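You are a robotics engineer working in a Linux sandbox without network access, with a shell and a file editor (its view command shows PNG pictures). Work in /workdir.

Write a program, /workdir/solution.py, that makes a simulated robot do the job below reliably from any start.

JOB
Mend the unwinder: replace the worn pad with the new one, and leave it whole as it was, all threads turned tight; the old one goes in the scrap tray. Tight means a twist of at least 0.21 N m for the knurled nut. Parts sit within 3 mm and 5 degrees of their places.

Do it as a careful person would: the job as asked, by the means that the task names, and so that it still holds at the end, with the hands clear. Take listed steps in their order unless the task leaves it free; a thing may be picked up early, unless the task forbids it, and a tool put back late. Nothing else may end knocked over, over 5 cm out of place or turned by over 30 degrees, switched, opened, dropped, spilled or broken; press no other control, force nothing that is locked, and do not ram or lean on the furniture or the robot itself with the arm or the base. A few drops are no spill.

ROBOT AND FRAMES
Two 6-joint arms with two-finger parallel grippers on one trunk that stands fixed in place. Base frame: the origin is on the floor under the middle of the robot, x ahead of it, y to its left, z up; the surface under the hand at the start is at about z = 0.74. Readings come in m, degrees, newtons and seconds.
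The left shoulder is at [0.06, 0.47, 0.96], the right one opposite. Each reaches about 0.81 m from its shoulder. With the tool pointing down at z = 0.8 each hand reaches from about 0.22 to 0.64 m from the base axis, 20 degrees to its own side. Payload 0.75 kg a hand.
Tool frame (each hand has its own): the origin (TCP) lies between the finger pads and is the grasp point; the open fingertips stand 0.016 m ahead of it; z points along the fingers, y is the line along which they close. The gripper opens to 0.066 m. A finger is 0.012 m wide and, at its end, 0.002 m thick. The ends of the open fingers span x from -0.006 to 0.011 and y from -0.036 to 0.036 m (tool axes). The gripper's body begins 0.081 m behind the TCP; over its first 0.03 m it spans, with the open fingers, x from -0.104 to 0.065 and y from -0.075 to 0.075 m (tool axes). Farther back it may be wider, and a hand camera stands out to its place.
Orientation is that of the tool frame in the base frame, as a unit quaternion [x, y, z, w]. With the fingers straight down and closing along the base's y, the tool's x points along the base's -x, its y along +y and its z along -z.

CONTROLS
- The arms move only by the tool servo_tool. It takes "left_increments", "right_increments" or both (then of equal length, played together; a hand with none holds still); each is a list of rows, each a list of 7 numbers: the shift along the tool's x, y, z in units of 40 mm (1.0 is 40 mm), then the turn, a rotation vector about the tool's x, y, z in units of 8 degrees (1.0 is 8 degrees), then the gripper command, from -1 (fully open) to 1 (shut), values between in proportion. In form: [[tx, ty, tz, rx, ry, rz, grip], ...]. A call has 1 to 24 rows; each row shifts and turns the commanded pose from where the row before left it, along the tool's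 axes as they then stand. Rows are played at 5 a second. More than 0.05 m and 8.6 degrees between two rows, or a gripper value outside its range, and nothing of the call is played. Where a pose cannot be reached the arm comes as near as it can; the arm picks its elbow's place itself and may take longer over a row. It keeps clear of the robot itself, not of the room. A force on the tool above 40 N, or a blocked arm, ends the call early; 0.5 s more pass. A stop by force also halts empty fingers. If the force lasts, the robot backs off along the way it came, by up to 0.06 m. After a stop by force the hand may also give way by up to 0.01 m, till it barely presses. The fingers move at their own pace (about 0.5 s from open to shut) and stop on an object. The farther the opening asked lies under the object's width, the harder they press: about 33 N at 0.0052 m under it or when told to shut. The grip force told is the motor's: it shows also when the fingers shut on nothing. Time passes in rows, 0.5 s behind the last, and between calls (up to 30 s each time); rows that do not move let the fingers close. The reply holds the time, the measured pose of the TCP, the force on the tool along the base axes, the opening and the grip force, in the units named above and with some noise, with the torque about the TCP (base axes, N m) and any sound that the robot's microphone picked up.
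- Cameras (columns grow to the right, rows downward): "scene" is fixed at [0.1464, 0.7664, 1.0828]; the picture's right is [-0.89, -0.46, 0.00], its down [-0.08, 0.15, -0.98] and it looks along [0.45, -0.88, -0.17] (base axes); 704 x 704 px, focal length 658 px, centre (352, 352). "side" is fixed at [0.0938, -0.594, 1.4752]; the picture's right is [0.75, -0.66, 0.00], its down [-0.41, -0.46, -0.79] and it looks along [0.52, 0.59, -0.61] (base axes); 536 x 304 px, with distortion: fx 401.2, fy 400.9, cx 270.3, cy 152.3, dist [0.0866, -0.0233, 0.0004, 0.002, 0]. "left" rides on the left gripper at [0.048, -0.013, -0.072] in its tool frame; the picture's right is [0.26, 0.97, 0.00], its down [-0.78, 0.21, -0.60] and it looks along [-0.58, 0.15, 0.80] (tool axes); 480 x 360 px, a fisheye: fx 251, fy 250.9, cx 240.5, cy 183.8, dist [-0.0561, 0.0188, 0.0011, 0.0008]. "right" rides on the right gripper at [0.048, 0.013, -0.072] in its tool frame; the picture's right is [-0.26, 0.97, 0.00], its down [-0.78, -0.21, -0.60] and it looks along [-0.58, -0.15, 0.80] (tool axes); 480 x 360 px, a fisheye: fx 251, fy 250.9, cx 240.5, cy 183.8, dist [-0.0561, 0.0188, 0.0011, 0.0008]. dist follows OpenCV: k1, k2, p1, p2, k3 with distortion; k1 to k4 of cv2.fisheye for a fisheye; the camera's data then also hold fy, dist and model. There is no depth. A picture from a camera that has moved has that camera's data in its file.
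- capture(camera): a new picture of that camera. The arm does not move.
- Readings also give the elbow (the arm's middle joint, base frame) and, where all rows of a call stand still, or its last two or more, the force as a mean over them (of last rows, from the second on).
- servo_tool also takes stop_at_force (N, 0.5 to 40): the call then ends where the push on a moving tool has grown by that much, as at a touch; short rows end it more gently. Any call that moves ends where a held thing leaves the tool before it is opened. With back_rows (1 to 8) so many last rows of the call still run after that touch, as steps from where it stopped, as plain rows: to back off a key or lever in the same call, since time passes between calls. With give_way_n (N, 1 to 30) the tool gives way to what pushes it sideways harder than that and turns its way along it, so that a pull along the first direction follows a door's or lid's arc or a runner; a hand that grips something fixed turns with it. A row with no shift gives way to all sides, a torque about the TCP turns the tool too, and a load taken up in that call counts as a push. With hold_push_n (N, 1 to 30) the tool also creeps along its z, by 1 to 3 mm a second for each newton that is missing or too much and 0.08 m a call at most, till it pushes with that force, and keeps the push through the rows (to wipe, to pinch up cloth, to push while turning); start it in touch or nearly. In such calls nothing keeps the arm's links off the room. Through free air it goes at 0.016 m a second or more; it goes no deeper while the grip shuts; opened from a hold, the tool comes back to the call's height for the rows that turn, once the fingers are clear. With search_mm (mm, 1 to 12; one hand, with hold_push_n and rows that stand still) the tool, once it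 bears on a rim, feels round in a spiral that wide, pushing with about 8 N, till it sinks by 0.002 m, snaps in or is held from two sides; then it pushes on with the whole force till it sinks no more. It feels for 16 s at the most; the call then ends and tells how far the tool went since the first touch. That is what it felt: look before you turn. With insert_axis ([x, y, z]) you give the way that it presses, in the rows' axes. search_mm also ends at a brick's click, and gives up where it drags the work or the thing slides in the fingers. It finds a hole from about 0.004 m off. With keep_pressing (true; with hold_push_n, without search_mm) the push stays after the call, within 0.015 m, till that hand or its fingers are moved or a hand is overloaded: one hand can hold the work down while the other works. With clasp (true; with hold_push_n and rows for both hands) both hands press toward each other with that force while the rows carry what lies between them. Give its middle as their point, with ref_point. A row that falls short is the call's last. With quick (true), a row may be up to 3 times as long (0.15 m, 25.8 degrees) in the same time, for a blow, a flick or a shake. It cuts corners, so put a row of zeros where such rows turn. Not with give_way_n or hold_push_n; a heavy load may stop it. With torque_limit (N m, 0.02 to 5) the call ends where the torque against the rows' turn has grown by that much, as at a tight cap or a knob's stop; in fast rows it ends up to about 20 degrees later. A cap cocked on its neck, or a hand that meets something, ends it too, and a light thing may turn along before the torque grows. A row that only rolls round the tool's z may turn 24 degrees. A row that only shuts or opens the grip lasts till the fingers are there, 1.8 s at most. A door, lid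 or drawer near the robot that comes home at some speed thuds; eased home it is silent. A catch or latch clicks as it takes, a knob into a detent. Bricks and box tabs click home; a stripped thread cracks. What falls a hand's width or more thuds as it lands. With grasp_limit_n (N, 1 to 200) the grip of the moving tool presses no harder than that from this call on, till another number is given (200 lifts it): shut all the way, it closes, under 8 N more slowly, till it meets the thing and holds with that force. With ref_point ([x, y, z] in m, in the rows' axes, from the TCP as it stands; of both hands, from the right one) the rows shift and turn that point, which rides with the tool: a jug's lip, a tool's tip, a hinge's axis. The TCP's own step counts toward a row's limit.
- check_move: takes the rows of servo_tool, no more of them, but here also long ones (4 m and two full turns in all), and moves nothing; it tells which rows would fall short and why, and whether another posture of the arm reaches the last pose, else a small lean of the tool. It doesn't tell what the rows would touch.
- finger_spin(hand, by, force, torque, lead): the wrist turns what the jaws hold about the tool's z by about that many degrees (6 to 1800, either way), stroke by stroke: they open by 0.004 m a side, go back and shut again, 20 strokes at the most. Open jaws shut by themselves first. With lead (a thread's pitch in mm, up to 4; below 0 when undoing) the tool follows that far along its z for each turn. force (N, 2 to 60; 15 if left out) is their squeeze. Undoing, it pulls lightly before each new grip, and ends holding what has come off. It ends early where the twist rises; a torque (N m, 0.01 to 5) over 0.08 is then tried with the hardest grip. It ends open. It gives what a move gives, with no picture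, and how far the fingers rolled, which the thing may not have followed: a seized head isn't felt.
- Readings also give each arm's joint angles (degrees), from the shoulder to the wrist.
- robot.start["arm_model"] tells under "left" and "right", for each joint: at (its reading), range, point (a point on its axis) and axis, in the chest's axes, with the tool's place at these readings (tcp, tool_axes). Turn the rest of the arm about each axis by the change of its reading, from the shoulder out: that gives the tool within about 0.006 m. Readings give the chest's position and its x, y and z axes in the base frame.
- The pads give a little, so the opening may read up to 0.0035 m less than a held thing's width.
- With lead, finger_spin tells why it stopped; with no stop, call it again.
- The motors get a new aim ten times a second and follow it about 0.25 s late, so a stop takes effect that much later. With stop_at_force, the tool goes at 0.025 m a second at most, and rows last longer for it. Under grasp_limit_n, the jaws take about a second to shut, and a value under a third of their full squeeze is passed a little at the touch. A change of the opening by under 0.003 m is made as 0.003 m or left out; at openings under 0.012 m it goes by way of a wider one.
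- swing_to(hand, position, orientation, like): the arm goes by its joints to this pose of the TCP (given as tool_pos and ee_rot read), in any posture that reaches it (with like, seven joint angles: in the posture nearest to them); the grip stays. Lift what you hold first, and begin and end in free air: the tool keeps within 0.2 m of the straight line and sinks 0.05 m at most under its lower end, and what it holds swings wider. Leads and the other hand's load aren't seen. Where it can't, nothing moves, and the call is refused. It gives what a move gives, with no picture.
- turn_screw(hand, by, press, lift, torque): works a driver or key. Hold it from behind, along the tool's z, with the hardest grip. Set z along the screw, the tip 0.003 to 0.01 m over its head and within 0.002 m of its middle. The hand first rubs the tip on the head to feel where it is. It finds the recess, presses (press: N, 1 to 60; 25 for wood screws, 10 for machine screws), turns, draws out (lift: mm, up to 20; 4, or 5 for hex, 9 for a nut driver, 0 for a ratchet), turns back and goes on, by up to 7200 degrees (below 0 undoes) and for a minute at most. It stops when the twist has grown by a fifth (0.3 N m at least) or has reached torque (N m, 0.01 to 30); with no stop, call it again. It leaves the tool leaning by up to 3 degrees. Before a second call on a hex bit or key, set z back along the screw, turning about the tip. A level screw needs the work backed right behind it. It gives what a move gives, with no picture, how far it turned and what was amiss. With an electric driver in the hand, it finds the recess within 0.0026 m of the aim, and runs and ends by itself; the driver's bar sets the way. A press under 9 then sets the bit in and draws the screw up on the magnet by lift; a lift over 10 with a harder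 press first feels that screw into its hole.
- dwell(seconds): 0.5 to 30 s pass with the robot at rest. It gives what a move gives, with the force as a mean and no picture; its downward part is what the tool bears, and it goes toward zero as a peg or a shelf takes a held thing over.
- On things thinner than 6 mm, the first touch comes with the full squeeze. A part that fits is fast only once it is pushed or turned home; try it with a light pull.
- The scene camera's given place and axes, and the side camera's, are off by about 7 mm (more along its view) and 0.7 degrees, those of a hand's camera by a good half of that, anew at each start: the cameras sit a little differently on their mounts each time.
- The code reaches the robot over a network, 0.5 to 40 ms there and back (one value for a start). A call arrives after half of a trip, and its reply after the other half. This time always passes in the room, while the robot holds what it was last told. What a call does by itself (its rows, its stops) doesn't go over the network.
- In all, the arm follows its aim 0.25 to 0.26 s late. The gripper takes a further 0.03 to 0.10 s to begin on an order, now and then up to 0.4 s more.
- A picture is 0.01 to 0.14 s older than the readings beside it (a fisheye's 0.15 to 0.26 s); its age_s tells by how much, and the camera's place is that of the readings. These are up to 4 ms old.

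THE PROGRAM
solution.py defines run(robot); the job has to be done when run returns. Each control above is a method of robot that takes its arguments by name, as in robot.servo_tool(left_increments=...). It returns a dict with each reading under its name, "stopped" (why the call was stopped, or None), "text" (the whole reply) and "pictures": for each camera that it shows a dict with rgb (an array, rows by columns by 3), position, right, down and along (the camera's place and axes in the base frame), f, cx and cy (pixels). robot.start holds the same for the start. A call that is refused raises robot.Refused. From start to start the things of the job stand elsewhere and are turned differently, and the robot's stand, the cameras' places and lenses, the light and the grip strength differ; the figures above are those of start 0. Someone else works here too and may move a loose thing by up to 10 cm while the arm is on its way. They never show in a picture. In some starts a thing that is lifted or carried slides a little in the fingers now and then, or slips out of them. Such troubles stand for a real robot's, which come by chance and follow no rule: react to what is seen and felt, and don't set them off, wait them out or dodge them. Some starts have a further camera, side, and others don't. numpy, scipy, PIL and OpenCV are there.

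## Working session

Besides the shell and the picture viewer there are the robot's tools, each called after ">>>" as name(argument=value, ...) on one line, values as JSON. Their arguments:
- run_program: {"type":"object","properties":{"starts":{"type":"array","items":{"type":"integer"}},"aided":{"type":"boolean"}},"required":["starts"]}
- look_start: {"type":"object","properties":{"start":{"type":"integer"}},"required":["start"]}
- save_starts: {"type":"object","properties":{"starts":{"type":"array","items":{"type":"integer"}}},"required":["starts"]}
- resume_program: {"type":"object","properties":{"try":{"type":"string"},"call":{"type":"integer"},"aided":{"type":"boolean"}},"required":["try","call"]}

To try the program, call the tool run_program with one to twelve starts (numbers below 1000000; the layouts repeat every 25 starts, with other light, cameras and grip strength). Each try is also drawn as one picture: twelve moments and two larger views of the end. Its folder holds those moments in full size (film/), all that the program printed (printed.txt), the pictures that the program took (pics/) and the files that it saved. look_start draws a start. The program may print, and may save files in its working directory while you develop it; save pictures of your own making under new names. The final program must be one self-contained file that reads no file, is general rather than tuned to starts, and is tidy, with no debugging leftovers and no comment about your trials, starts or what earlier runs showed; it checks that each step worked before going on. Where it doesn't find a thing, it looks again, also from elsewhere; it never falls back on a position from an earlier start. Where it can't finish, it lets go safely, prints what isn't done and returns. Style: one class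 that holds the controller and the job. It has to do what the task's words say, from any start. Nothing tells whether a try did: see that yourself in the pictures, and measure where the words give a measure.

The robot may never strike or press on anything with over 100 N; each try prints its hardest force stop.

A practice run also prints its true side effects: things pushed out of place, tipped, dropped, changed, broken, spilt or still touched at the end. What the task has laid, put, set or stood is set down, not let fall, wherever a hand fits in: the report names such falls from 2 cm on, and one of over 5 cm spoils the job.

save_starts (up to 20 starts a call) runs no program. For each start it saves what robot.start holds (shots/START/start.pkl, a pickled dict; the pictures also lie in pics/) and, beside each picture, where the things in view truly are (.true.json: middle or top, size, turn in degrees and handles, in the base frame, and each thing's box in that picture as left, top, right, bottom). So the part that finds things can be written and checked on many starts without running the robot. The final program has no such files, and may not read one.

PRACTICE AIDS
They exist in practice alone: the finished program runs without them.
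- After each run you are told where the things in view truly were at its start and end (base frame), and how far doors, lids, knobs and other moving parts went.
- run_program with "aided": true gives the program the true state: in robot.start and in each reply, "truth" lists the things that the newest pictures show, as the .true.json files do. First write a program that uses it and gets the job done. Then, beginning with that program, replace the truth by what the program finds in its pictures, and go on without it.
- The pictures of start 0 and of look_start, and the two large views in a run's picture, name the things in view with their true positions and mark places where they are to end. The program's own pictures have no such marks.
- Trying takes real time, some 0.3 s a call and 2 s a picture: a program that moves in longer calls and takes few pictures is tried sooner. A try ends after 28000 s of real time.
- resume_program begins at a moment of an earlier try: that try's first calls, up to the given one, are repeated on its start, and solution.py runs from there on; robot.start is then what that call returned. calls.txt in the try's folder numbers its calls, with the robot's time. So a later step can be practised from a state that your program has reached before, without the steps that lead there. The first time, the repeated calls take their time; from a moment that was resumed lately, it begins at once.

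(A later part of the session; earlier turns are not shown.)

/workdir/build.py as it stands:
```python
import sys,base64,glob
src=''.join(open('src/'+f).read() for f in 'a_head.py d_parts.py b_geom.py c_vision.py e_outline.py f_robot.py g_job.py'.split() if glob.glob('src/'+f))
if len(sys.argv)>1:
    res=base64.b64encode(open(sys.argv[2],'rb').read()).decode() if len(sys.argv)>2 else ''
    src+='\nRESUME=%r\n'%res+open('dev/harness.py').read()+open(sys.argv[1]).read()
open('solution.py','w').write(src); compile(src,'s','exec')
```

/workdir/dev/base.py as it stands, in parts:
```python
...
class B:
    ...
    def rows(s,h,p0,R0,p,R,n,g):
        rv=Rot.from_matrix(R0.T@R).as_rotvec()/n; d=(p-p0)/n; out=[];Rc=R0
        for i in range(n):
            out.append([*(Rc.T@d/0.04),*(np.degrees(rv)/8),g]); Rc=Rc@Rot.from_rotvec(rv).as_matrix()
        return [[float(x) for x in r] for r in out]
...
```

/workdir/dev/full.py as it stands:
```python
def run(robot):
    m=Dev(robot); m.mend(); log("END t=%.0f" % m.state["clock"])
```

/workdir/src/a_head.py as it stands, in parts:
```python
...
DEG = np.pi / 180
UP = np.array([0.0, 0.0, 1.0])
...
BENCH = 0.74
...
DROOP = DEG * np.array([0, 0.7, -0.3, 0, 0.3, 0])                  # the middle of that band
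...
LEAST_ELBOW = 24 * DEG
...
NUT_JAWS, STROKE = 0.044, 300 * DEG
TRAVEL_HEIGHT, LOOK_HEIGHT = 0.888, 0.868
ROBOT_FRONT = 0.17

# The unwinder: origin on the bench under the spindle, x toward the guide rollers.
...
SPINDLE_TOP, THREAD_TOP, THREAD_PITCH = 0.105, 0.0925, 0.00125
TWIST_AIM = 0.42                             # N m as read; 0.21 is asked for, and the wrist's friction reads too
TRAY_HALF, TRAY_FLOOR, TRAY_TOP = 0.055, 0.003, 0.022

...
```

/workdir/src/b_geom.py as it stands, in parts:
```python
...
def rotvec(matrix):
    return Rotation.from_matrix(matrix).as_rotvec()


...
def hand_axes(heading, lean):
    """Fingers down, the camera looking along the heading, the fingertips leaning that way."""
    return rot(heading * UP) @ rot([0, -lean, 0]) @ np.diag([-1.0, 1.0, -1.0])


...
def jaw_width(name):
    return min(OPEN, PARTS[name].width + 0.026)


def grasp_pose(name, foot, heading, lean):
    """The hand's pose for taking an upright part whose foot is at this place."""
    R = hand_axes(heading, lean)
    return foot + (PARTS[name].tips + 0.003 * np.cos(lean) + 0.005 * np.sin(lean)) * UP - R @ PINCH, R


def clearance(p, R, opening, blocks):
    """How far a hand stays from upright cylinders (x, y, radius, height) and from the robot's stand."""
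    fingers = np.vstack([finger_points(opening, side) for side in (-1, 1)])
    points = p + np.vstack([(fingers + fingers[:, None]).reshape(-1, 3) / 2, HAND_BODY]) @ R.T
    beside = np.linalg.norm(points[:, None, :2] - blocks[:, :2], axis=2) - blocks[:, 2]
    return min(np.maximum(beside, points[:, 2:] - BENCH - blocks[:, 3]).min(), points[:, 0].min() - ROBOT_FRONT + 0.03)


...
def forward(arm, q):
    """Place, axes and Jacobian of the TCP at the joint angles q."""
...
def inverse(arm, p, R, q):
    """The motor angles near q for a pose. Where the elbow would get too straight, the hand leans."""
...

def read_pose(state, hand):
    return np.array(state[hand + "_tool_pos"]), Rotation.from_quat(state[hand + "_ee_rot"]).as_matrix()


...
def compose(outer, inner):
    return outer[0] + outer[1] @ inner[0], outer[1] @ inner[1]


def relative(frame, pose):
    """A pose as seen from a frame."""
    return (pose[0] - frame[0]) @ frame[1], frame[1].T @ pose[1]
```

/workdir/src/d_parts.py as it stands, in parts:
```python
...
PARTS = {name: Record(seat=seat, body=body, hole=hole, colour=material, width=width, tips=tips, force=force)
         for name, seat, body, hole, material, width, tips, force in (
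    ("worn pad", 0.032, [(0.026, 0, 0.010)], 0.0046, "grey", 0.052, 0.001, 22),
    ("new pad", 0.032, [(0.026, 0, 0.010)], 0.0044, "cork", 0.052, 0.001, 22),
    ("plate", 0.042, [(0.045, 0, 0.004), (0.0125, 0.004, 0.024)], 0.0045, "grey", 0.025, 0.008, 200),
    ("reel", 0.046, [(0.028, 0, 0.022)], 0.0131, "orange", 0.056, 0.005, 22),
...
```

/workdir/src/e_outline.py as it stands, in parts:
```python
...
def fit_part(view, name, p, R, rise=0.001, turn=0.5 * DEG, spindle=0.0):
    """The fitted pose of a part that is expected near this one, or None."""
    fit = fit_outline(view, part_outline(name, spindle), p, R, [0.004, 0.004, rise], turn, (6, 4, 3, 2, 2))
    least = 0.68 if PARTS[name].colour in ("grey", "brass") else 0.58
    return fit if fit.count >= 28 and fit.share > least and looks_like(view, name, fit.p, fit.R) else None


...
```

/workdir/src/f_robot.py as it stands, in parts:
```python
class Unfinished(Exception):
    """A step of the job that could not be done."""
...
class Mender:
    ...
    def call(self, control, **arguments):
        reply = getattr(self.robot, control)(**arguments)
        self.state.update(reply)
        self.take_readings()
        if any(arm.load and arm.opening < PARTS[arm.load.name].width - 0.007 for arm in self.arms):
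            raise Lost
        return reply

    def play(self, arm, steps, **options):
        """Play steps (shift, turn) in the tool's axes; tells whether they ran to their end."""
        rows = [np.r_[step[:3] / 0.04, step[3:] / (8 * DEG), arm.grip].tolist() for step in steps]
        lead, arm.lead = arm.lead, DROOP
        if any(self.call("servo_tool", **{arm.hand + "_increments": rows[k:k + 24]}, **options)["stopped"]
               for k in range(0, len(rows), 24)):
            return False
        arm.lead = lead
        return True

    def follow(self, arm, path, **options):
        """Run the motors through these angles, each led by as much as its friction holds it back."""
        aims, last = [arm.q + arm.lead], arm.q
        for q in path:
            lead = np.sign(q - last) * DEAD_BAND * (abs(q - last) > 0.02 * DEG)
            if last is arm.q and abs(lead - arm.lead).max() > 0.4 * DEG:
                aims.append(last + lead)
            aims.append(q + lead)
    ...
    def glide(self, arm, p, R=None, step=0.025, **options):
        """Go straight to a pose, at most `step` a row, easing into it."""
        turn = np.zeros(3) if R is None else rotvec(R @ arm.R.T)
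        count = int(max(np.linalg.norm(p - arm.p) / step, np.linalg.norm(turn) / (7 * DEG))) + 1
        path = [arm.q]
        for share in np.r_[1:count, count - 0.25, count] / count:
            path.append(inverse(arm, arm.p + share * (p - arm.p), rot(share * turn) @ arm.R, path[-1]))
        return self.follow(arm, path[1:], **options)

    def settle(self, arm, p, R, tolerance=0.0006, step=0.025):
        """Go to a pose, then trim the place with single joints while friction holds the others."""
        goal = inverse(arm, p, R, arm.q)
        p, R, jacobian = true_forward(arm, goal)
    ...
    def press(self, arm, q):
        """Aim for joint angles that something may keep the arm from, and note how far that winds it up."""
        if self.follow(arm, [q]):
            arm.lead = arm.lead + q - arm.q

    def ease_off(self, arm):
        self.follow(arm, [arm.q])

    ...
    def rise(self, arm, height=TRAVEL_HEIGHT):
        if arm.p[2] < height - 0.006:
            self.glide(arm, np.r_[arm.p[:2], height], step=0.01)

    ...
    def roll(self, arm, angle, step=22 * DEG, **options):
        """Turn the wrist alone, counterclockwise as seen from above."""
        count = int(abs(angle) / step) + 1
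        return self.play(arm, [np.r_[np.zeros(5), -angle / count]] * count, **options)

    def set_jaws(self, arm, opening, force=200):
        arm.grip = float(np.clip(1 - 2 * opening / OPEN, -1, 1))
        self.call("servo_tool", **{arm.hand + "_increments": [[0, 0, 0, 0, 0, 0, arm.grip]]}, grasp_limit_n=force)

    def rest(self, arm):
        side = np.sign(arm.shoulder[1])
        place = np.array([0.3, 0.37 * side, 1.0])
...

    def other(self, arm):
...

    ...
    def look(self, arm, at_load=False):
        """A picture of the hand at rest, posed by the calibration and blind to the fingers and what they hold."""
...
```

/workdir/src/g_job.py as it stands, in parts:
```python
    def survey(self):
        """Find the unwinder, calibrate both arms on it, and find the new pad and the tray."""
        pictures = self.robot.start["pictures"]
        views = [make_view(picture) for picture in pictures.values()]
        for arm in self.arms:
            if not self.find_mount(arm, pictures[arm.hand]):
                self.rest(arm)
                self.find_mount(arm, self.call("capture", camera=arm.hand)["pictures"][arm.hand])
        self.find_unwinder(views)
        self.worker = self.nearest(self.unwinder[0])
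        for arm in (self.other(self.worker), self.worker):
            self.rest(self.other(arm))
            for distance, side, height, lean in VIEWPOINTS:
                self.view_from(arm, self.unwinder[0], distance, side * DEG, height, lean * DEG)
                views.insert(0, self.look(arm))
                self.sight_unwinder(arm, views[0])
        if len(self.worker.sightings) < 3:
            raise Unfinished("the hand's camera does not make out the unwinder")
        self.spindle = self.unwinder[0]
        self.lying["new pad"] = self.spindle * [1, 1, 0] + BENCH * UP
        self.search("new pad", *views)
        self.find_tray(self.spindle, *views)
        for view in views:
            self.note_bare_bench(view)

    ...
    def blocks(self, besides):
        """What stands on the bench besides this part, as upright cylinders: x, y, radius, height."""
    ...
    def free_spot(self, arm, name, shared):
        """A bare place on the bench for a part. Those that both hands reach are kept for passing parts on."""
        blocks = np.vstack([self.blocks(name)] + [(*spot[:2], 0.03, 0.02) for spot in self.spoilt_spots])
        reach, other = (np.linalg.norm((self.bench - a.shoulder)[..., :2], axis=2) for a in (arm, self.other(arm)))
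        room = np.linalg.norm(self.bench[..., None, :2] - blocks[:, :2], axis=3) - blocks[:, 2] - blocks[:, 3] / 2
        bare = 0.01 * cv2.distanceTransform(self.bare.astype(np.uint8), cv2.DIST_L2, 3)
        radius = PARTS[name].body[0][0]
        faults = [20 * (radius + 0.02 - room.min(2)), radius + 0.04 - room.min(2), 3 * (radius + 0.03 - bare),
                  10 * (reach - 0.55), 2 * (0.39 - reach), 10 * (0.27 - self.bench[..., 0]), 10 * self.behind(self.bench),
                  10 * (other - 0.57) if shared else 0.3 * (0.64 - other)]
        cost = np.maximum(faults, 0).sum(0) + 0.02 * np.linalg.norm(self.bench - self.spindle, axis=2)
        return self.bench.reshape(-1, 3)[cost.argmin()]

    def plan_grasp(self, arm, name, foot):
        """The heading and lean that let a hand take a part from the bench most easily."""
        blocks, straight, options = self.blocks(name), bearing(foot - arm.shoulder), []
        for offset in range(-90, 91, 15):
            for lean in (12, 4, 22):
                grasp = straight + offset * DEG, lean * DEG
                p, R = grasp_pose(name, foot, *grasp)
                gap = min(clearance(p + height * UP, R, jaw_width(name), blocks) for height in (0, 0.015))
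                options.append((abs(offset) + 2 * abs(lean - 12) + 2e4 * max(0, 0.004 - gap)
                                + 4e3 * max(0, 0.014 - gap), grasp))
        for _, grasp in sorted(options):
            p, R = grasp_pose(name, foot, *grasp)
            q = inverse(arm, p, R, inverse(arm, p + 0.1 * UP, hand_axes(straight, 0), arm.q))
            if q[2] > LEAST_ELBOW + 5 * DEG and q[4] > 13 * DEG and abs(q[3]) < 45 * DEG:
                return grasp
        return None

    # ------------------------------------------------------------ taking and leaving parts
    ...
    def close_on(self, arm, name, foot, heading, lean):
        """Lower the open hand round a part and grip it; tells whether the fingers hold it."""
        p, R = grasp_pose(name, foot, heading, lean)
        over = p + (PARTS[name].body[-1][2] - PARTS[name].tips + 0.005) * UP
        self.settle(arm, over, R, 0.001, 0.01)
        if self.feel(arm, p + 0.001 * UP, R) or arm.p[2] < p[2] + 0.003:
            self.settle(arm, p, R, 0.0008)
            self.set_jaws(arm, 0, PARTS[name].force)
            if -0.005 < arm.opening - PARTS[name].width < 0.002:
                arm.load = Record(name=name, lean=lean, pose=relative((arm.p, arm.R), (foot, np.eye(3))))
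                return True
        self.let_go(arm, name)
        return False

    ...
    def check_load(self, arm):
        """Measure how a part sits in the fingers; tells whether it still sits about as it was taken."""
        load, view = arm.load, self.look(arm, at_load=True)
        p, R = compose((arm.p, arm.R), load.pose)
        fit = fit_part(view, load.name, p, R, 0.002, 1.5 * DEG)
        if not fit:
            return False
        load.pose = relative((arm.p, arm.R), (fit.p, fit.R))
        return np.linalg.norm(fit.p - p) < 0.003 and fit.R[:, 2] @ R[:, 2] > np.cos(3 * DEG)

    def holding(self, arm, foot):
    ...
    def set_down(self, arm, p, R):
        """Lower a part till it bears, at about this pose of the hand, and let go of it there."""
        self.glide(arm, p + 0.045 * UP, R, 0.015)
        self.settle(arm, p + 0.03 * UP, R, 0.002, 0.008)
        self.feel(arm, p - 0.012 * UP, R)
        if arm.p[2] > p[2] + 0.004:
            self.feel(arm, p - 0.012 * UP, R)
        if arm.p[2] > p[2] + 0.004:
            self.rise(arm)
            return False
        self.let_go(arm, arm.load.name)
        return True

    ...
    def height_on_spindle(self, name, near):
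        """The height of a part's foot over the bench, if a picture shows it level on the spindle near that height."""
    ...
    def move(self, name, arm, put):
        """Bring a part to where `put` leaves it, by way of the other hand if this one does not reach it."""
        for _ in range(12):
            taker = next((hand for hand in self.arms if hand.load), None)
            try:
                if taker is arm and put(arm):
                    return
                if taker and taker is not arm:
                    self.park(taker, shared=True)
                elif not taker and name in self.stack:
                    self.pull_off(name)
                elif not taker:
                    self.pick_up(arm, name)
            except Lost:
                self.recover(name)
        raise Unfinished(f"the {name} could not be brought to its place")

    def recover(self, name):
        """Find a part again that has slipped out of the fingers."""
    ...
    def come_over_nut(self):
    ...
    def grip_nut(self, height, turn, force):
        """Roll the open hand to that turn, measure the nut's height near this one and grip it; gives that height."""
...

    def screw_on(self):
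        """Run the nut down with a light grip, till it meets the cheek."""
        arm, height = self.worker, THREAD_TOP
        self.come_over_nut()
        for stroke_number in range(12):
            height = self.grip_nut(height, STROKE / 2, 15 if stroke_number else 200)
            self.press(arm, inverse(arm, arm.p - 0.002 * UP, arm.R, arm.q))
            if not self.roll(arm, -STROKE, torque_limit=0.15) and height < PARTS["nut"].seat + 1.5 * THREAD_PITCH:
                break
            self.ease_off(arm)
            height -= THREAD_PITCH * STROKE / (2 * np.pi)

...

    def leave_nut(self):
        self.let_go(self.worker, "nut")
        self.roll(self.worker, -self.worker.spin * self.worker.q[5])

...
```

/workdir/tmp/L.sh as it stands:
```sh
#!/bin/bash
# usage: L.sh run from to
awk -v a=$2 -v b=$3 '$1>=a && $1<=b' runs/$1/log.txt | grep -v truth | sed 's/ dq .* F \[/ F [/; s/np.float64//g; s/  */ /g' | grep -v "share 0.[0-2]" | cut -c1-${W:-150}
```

```bash
cd /workdir; W=190 tmp/L.sh 018_start0 590 606; echo; W=190 tmp/L.sh 018_start1 250 270; echo;  W=190 tmp/L.sh 019_start0 630 646; cat runs/019_start0/printed.txt | tail -30; ls runs/019_start0 | grep -v "^v\|^cp"
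```

```text
592 glide l [333.52 129.47 930. ] err [-0.79 -0.32 -0.89] [ 0.24 -0.01 -0.2 ] F [-6.0, 7.0, 0.5]
594 fit v594_0.jpg spot_tray n 81 share 0.81 p [ 614.22 -263.48 732.52] moved [-0.36 4.23 -7.48] [-0.15 0.01 0. ]
594 << find_tray None
594 >> check_load right t=747
596 fit v596_0.jpg fit_part n 79 share 0.98 p [ 295.09 -373.58 978.23] moved [-0.11 0.02 0.13] [-0.76 1.68 -0.01]
596 << check_load True
597 glide r [ 613.37 -263.71 888. ] err [ -1.92 -0.46 -11.35] [-0.65 1.42 -0.05] F [-13.2, -4.1, -0.9]
597 >> set_down right [ 613.37 -263.71 759.91] t=752
598 glide r [ 613.37 -263.71 789.91] err [1.2 2.08 1.38] [ 0.28 -0.33 0.04] F [1.0, 1.1, 3.2]
599 glide r [ 613.37 -263.71 775.91] err [-0.44 -0.3 -0.62] [-0.05 -0.12 0.07] F [-1.6, -0.4, 2.9]
599 settle True calls 1 err [-0.44 -0.3 -0.62] [-0.05 -0.12 0.07]
600 LOST stopped in row 2 (right hand): the held thing left the tool; the commanded pose is now the measured one | clock: 758.0 / left_tool_pos: [0.3338, 0.1274, 0.9302] / left_ee_rot: [0.40
600 >> recover worn pad t=758
601 jaws right p [ 614.64 -262.03 771.72] z [ 15.81 6.03 -54.74] q [19.02 50.89 66.98 3.62 45.5 3.21] F [0.0, -0.2, -0.5] T [-0.04, 0.01, 0.03] op 0.0661 0.1
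602 glide r [ 614.64 -262.03 806.72] err [-1.04 -0.98 0.3 ] [-0.09 -0.03 -0.2 ] F [2.1, 0.8, -6.0]
603 glide r [ 613.6 -263.02 888. ] err [ 0.21 -0.93 -0.88] [-0.28 0.07 -0.19] F [2.0, 0.9, -5.7]
605 fit v605_0.jpg fit_part n 93 share 0.97 p [ 618.74 -272.71 740.33] moved [ 0.06 -0.21 0.33] [ 0.1 -0. -0. ]
605 << recover None
606 glide l [ 300. 370. 1000.] err [-2.82 1.56 3.96] [-0.88 -1.11 -0.1 ] F [6.0, -3.1, 1.2]
606 >> pick_up right worn pad t=768
606 >> plan_grasp right worn pad [ 618.74 -272.71 740.33] t=768
606 << plan_grasp ((0.3395319042108203), 0.20943951023931956)

251 glide r [495.56 -65.62 888. ] err [-1.14 1.13 -0.97] [ 0.06 -0.36 -0.05] F [8.1, 7.1, -0.7]
252 glide r [495.56 -65.62 876.55] err [-1.12 0.42 1.29] [-0.26 -0.13 0.49] F [-1.3, 0.2, 2.5]
252 settle True calls 1 err [-1.12 0.42 1.29] [-0.26 -0.13 0.49]
254 fit v254_0.jpg sight_spindle n 46 share 0.98 p [494.09 -67.29 739.58] moved [-0.04 -0.28 -0.3 ] [-0.06 0.04 0.16]
254 >> close_on right nut [494.68 -66.44 832.03] 0.7482798757629373 0.20943951023931956 t=265
255 glide r [495.56 -65.62 869.55] err [ 0.19 -0.51 1.67] [ 0.19 -0.07 -0.51] F [0.6, 1.1, 3.6]
255 settle True calls 1 err [ 0.19 -0.51 1.67] [ 0.19 -0.07 -0.51]
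256 press p [495.57 -65.44 863.02] moved [-0.18 0.69 -8.21] lag [-0.12 0.52 -1.98] F [2.9, 2.9, 1.9]
257 press p [495.03 -65.9 857.9 ] moved [-0.54 -0.46 -5.12] lag [-0.6 -0.11 -0.88] F [2.0, 1.6, 2.4]
258 press p [495.81 -65.42 852.89] moved [ 0.78 0.48 -5.01] lag [0.25 0.2 0.33] F [2.0, 0.8, 3.9]
258 feel True to [495.56 -65.62 852.55] short [0.25 0.2 0.33]
258 settle True calls 0 err [0.25 0.2 1.33] [ 0.19 -0.11 0.38]
259 jaws right p [495.4 -65.35 852. ] z [ 8.63 8.22 -56.04] q [43.14 47.81 56.12 -0.41 63.12 0.78] F [-10.6, -10.3, 2.4] T [0.15, -0.3, -0.01] op 0.0283 33.2
259 << close_on True
260 press p [494.99 -65.33 852.31] moved [-0.41 0.02 0.31] lag [-0.41 0.02 -5.69] F [-1.9, -1.0, -15.1]
261 press p [494.29 -65.91 854.23] moved [-0.7 -0.58 1.92] lag [-1.11 -0.56 -9.78] F [-1.9, -2.2, -18.7]
261 feel True to [495.4 -65.35 864. ] short [-1.11 -0.56 -9.78]
262 LOST stopped in row 6 (right hand): the held thing left the tool; the commanded pose is now the measured one | clock: 274.0 / left_tool_pos: [0.3071, 0.3758, 1.0005] / left_ee_rot: [0.22
262 >> recover nut t=274
263 jaws right p [494.69 -67.22 883.77] z [ 8.16 7.73 -56.18] q [43.06 46.24 52.8 -0.44 68.72 0.74] F [6.2, 8.1, 1.4] T [-0.25, 0.07, 0.01] op 0.0559 0.0
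264 glide r [494.69 -67.22 918.77] err [-0.83 -0.23 0.15] [-0.22 0.25 0.05] F [0.9, 2.1, -5.0]
264 >> is_seated nut t=277
264 >> height_on_spindle nut 0.09250000000000003 t=277
266 fit v266_0.jpg fit_part n 89 share 0.93 p [492.35 -67.78 831.9 ] moved [-2.32 -1.33 -0.13] [0.2 0.17 0. ]
266 << height_on_spindle None
266 << is_seated False
268 fit v268_0.jpg fit_part n 32 share 0.33 p [538.4 -48.25 740.08] moved [1.7 0.95 0.08] [ 0. -0.02 0. ]
268 fit v268_0.jpg fit_part n 32 share 0.33 p [523.19 -36.28 740.04] moved [0.89 2.13 0.04] [ 0.02 -0.02 0. ]
268 >> search nut t=279
269 glide r [463.54 -96.09 930. ] err [0.79 0.75 2.5 ] [ 0.57 -0.55 -0.14] F [7.5, 6.3, -2.9]

630 glide l [405.97 155.87 778.43] err [-0.63 -0.64 -0.74] [0.02 0.19 0.01] F [0.7, -0.1, 2.4]
630 settle True calls 1 err [-0.63 -0.64 -0.74] [0.02 0.19 0.01]
631 press p [406.56 155.3 774.41] moved [ 1.22 0.07 -3.28] lag [ 1.06 -0.08 0.78] F [0.4, -1.5, 2.7]
632 press p [405.72 156.13 770.11] moved [-0.83 0.82 -4.3 ] lag [0.06 0.58 0.55] F [-0.7, 0.8, 3.3]
633 press p [406.58 155.33 766.8 ] moved [ 0.86 -0.8 -3.3 ] lag [ 0.77 -0.38 1.31] F [-1.8, 0.9, 3.3]
634 press p [406.33 156.11 762.64] moved [-0.25 0.78 -4.17] lag [0.36 0.24 1.21] F [1.6, -0.6, 3.4]
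634 feel True to [405.97 155.87 761.43] short [0.36 0.24 1.21]
636 settle True calls 2 err [0.18 0.67 0.91] [-0.32 -0.2 0.62]
637 jaws left p [405.63 157.36 761.05] z [ 8.83 -7.99 -56.04] q [ 40.64 34.77 101.38 3.32 31.89 1.01] F [1.5, -2.0, -0.3] T [0.2, 0.02, -0.06] op 0.0283 32.9
637 << close_on True
638 LOST stopped in row 6 (left hand): the held thing left the tool; the commanded pose is now the measured one | clock: 745.0 / left_tool_pos: [0.4115, 0.1592, 0.8052] / left_ee_rot: [0.316
638 >> recover nut t=745
639 jaws left p [405.93 157.58 805.09] z [ 9. -8.18 -55.99] q [ 40.58 29. 101.15 3.39 37.68 0.99] F [-2.4, 2.6, 0.5] T [-0.14, -0.04, 0.02] op 0.056 0.1
640 glide l [405.93 157.58 840.09] err [-0.41 0.96 2.64] [-0.09 -0.24 0.2 ] F [1.3, 0.1, -6.0]
641 glide l [405.51 158.54 888. ] err [ 0.43 0.17 -0.61] [-0.07 -0.23 -0.13] F [2.6, -1.1, -6.1]
643 >> search nut t=751
643 fit v643_0.jpg fit_part n 96 share 1.00 p [405.8 159.81 741.96] moved [-0.23 0.91 1.96] [-0.07 0.03 0. ]
644 glide l [376.24 184.4 930. ] err [-0.38 0.17 0.82] [-0.2 -0.05 -0.23] F [1.8, -0.9, -4.1]
646 fit v646_0.jpg fit_part n 96 share 1.00 p [406.39 160.25 741.96] moved [-0.84 0.16 1.96] [-0.09 -0.01 -0. ]
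646 << search None
646 << recover None
646 >> pick_up left nut t=753
646 >> plan_grasp left nut [406.39 160.25 740. ] t=753
646 << plan_grasp ((-0.7293071479127776), 0.20943951023931956)
The unwinder is mended.
calls.txt
film
film.png
log.txt
pics
printed.txt
solution.py
```

```bash
cd /workdir; for r in runs/019_start{0,1,3,4,5,7,10}; do echo == $r; grep -E "twist|>> grip_nut|>> tighten" $r/log.txt | awk '/>> tighten/{f=1} f&&/grip_nut/{printf "\n  G "} f&&/twist/{printf "%s ", $4}'; echo; done; W=200 tmp/L.sh 019_start1 560 700 | grep -E "servo_tool|height_on|grip_nut" | grep -v ">> height" | cut -c1-200
```

```text
== runs/019_start0

  G 0.34 0.37 0.36 0.38 0.44 0.47 0.39 
== runs/019_start1

  G 0.27 0.26 0.11 0.21 0.25 0.35 0.36 0.45 0.45 0.44 
== runs/019_start3

  G 0.36 0.38 0.41 0.45 0.44 
== runs/019_start4

  G 0.32 0.26 0.2 0.16 0.17 0.29 0.38 0.39 0.36 0.38 0.43 0.45 0.4 0.34 0.38 0.19 0.17 0.28 0.37 0.4 0.45 0.29 0.25 0.11 0.13 0.27 0.36 0.32 0.34 -0.03 0.07 0.12 0.1 0.12 -0.22 -0.13 -0.04 0.04 -0.01 0.04 -0.02 0.01 0.06 0.05 0.04 
  G 
== runs/019_start5

  G 0.32 0.3 0.28 0.24 0.15 0.15 0.13 0.21 0.36 0.46 0.49 0.44 
== runs/019_start7

  G 0.15 0.32 0.31 0.34 0.36 0.4 0.41 0.37 0.38 0.42 0.43 0.44 0.46 
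== runs/019_start10

  G 0.32 0.31 0.34 0.4 0.44 0.41 0.44 
566 << height_on_spindle 0.09352740017950367
571 >> grip_nut 0.0925 2.6179938779914944 t=673
575 << height_on_spindle 0.09273771098482031
583 << grip_nut 0.0925
586 >> grip_nut 0.09145833333333334 2.6179938779914944 t=690
590 << height_on_spindle None
592 << grip_nut 0.09145833333333334
595 >> grip_nut 0.09041666666666667 2.6179938779914944 t=703
599 << height_on_spindle 0.09244264309105088
605 << grip_nut 0.09244264309105088
608 >> grip_nut 0.09140097642438422 2.6179938779914944 t=721
612 << height_on_spindle None
618 << grip_nut 0.09140097642438422
621 >> grip_nut 0.09035930975771755 2.6179938779914944 t=739
625 << height_on_spindle None
630 << grip_nut 0.09035930975771755
633 >> grip_nut 0.08931764309105089 2.6179938779914944 t=756
637 << height_on_spindle 0.08868152981430277
641 << grip_nut 0.08868152981430277
644 >> grip_nut 0.08763986314763611 2.6179938779914944 t=771
648 << height_on_spindle None
655 << grip_nut 0.08763986314763611
658 >> grip_nut 0.08659819648096945 2.6179938779914944 t=789
662 << height_on_spindle None
664 << grip_nut 0.08659819648096945
667 >> grip_nut 0.08555652981430278 2.6179938779914944 t=802
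671 << height_on_spindle 0.08588075473793833
679 << grip_nut 0.08588075473793833
681 servo_tool {'torque_limit': 0.15} stopped stopped in row 6 (right hand): the torque grew by the amount asked; the commanded pose is now the measured one | clock: 818.0 / right joints allow a turn 
681 >> grip_nut 0.085 1.2217304763960306 t=818
685 << height_on_spindle 0.08669426528209712
695 << grip_nut 0.08669426528209712
```

```bash
cd /workdir; python3 - <<'E'
import re
def sub(f,a,b):
    s=open(f).read(); assert s.count(a)==1,(f,a,s.count(a)); open(f,'w').write(s.replace(a,b))
g='src/g_job.py'
sub(g,'''            q = inverse(arm, p, R, inverse(arm, p + 0.1 * UP, hand_axes(straight, 0), arm.q))
            if q[2] > LEAST_ELBOW + 5 * DEG and q[4] > 13 * DEG and abs(q[3]) < 45 * DEG:
                return grasp
        return None
''','''            path = [arm.q]
            for pose in (p + 0.13 * UP, hand_axes(straight, 0)), (p + 0.13 * UP, R), (p - 0.004 * UP, R):
                path.append(inverse(arm, *pose, path[-1]))
            q = path[-1]
            if q[2] > LEAST_ELBOW + 5 * DEG and q[4] > 13 * DEG and abs(q[3]) < 45 * DEG and self.allows(arm, path):
                return grasp
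        return None
''')
sub(g,'10 * (0.27 - self.bench[..., 0])','10 * (0.29 - self.bench[..., 0])')
sub(g,'''                arm.load = Record(name=name, lean=lean, pose=relative((arm.p, arm.R), (foot, np.eye(3))))
''','''                place, axes = relative((arm.p, arm.R), (foot, np.eye(3)))
                arm.load = Record(name=name, lean=lean, pose=(place * [1, 0, 1], axes))
''')
sub(g,'''        self.rest(self.other(arm))
        p, R = grasp_pose(name, foot, *grasp)
        self.set_jaws(arm, jaw_width(name))
''','''        p, R = grasp_pose(name, foot, *grasp)
        self.set_jaws(arm, jaw_width(name))
''')
sub(g,'''        """Measure how a part sits in the fingers; tells whether it still sits about as it was taken."""
        load, view = arm.load, self.look(arm, at_load=True)
        p, R = compose((arm.p, arm.R), load.pose)
        fit = fit_part(view, load.name, p, R, 0.002, 1.5 * DEG)
        if not fit:
            return False
        load.pose = relative((arm.p, arm.R), (fit.p, fit.R))
        return np.linalg.norm(fit.p - p) < 0.003 and fit.R[:, 2] @ R[:, 2] > np.cos(3 * DEG)
''','''        """Measure how a part sits in the fingers, where it may have slid; tells whether it is still well held."""
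        load, view = arm.load, self.look(arm, at_load=True)
        p, R = compose((arm.p, arm.R), load.pose)
        fits = [fit_part(view, load.name, p - slide * UP, R, 0.002, 1.5 * DEG) for slide in (0, 0.004, 0.008)]
        fit = max(filter(None, fits), key=lambda fit: fit.count - 1e3 * (p - fit.p)[2], default=None)
        if not fit:
            return False
        load.pose = relative((arm.p, arm.R), (fit.p, fit.R))
        return np.linalg.norm(fit.p - p) < 0.005 and fit.R[:, 2] @ R[:, 2] > np.cos(3 * DEG)
''')
sub(g,'''        if arm.p[2] > p[2] + 0.004:
            self.rise(arm)
''','''        if arm.p[2] > p[2] + 0.009:
            self.rise(arm)
''')
sub(g,'''            except Lost:
                self.recover(name)
''','''            except Lost:
                self.recover(name)
                if put == self.slip_on and name in self.stack:
                    return
''')
s=open(g).read()
a=s.index('    def screw_on(self):'); b=s.index('    def leave_nut')
s=s[:a]+'''    def screw_on(self, height=THREAD_TOP):
        """Run the nut down with a light grip, till it meets the cheek."""
        arm = self.worker
        self.come_over_nut()
        for stroke_number in range(12):
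            height = self.grip_nut(height, STROKE / 2, 15 if stroke_number else 200)
            self.press(arm, inverse(arm, arm.p - 0.002 * UP, arm.R, arm.q))
            if not self.roll(arm, -STROKE, torque_limit=0.15) and height < PARTS["nut"].seat + 1.5 * THREAD_PITCH:
                break
            self.ease_off(arm)
            height -= THREAD_PITCH * STROKE / (2 * np.pi)

    def tighten(self):
        """Turn the nut on in small steps, till it has steadily taken well over the twist that is asked for."""
        arm, seat, twist = self.worker, PARTS["nut"].seat, 0.0
        step = [np.r_[np.zeros(5), 3 * DEG]] + [np.zeros(6)] * 3
        for aim in TWIST_AIMS:
            if twist < aim:
                height, readings = self.grip_nut(seat, 40 * DEG, 200), []
                while len(readings) < 20 and twist < aim:
                    self.play(arm, step)
                    readings.append(self.state[arm.hand + "_ft_torque"][2])
                    twist = max(twist, sum(readings[-3:]) / 3)
                if twist < aim / 3:
                    self.leave_nut()
                    self.screw_on(height)
        self.leave_nut()
        if twist < TWIST_AIMS[-1] or (self.height_on_spindle("nut", seat) or seat) > seat + 0.003:
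            raise Unfinished("the nut did not draw tight")

'''+s[b:]
open(g,'w').write(s)
sub('src/a_head.py','''TWIST_AIM = 0.42                             # N m as read; 0.21 is asked for, and the wrist's friction reads too
''','''# The twist to reach (N m as read, the wrist's friction included); less with each grip, as the fingers may slip.
TWIST_AIMS = (0.41, 0.37, 0.34, 0.32, 0.31, 0.30)
''')
sub('src/a_head.py','ROBOT_FRONT = 0.17\n','')
sub('src/b_geom.py',' and from the robot\'s stand."""','."""')
sub('src/b_geom.py',"return min(np.maximum(beside, points[:, 2:] - BENCH - blocks[:, 3]).min(), points[:, 0].min() - ROBOT_FRONT + 0.03)","return np.maximum(beside, points[:, 2:] - BENCH - blocks[:, 3]).min()")
f='src/f_robot.py'
sub(f,'''        rows = [np.r_[step[:3] / 0.04, step[3:] / (8 * DEG), arm.grip].tolist() for step in steps]
        lead, arm.lead = arm.lead, DROOP
        if any(self.call("servo_tool", **{arm.hand + "_increments": rows[k:k + 24]}, **options)["stopped"]
               for k in range(0, len(rows), 24)):
            return False
        arm.lead = lead
        return True
''','''        lead, arm.lead = arm.lead, DROOP
        if any(self.call("servo_tool", **increments(arm, steps[k:k + 24]), **options)["stopped"]
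               for k in range(0, len(steps), 24)):
            return False
        arm.lead = lead
        return True

    def allows(self, arm, path):
        """Whether the robot lets an arm go through these joint angles, with the other arm at rest."""
        self.rest(self.other(arm))
        poses = [forward(arm, q) for q in path]
        steps = [np.r_[shift, rotvec(turn)] for shift, turn in map(relative, poses, poses[1:])]
        return "short" not in self.robot.check_move(**increments(arm, steps))["text"]
''')
sub(f,'''**{arm.hand + "_increments": [[0, 0, 0, 0, 0, 0, arm.grip]]}, grasp''','''**increments(arm, [np.zeros(6)]), grasp''')
sub('src/b_geom.py','''def read_pose(state, hand):''','''def increments(arm, steps):
    """Steps (shift, turn) in the tool's axes as the rows that the robot takes."""
    return {arm.hand + "_increments": [np.r_[step[:3] / 0.04, step[3:] / (8 * DEG), arm.grip].tolist() for step in steps]}


def read_pose(state, hand):''')
E
grep -n "check_move\|short" runs/020_start9/log.txt | head -8 | cut -c1-600; python3 build.py dev/full.py; cat runs/019_start0/calls.txt | head -5
```

```text
5:2 -15 12 {'stopped': None, 'text': "left hand would fall short: row 3 (row 3: the arm would meet the robot's body; short by 0.028 m and 0.0 degrees; no clear posture reaches the last pose from here; it does with the tool turned by [-3.0, 14.0, -3.0] degrees about the base axes)", 'left hand would fall short': "row 3 (row 3: the arm would meet the robot's body; short by 0.028 m and 0.0 degrees; no clear posture reaches the last pose from here; it does with the tool turned by [-3.0, 14.0, -3.0] degrees about the base axes)", 'pictures': {}}
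6:2 0 12 {'stopped': None, 'text': "left hand would fall short: row 3 (row 3: the arm would meet the robot's body; short by 0.039 m and 0.0 degrees; no clear posture reaches the last pose from here; it does with the tool turned by [-6.0, 13.0, -3.0] degrees about the base axes)", 'left hand would fall short': "row 3 (row 3: the arm would meet the robot's body; short by 0.039 m and 0.0 degrees; no clear posture reaches the last pose from here; it does with the tool turned by [-6.0, 13.0, -3.0] degrees about the base axes)", 'pictures': {}}
10:2 -15 12 {'stopped': None, 'text': "left hand would fall short: row 3 (row 3: the arm would meet the robot's body; short by 0.077 m and 0.0 degrees; no clear posture reaches the last pose from here; it does with the tool turned by [-4.0, 29.0, -6.0] degrees about the base axes)", 'left hand would fall short': "row 3 (row 3: the arm would meet the robot's body; short by 0.077 m and 0.0 degrees; no clear posture reaches the last pose from here; it does with the tool turned by [-4.0, 29.0, -6.0] degrees about the base axes)", 'pictures': {}}
11:2 0 12 {'stopped': None, 'text': "left hand would fall short: row 3 (row 3: the arm would meet the robot's body; short by 0.075 m and 0.0 degrees; no clear posture reaches the last pose from here; it does with the tool turned by [-12.0, 27.0, -7.0] degrees about the base axes)", 'left hand would fall short': "row 3 (row 3: the arm would meet the robot's body; short by 0.075 m and 0.0 degrees; no clear posture reaches the last pose from here; it does with the tool turned by [-12.0, 27.0, -7.0] degrees about the base axes)", 'pictures': {}}
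20:2 -15 12 {'stopped': None, 'text': "left hand would fall short: row 3 (row 3: the arm would meet the robot's body; short by 0.005 m and 0.0 degrees; no clear posture reaches the last pose from here; it does with the tool turned by [-2.0, 15.0, -3.0] degrees about the base axes)", 'left hand would fall short': "row 3 (row 3: the arm would meet the robot's body; short by 0.005 m and 0.0 degrees; no clear posture reaches the last pose from here; it does with the tool turned by [-2.0, 15.0, -3.0] degrees about the base axes)", 'pictures': {}}
21:2 0 12 {'stopped': None, 'text': "left hand would fall short: row 3 (row 3: the arm would meet the robot's body; short by 0.038 m and 0.0 degrees; no clear posture reaches the last pose from here; it does with the tool turned by [-5.0, 14.0, -3.0] degrees about the base axes)", 'left hand would fall short': "row 3 (row 3: the arm would meet the robot's body; short by 0.038 m and 0.0 degrees; no clear posture reaches the last pose from here; it does with the tool turned by [-5.0, 14.0, -3.0] degrees about the base axes)", 'pictures': {}}
25:2 -15 12 {'stopped': None, 'text': "left hand would fall short: row 3 (row 3: the arm would meet the robot's body; short by 0.078 m and 0.0 degrees; no clear posture reaches the last pose from here; it does with the tool turned by [-10.0, 27.0, -7.0] degrees about the base axes)", 'left hand would fall short': "row 3 (row 3: the arm would meet the robot's body; short by 0.078 m and 0.0 degrees; no clear posture reaches the last pose from here; it does with the tool turned by [-10.0, 27.0, -7.0] degrees about the base axes)", 'pictures': {}}
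26:2 0 12 {'stopped': None, 'text': "left hand would fall short: row 3 (row 3: the arm would meet the robot's body; short by 0.074 m and 0.0 degrees; no clear posture reaches the last pose from here; it does with the tool turned by [5.0, 29.0, -4.0] degrees about the base axes)", 'left hand would fall short': "row 3 (row 3: the arm would meet the robot's body; short by 0.074 m and 0.0 degrees; no clear posture reaches the last pose from here; it does with the tool turned by [5.0, 29.0, -4.0] degrees about the base axes)", 'pictures': {}}
1 2.9 s servo_tool
2 5.6 s servo_tool
3 6.6 s dwell
4 6.7 s capture
5 8.6 s servo_tool
```

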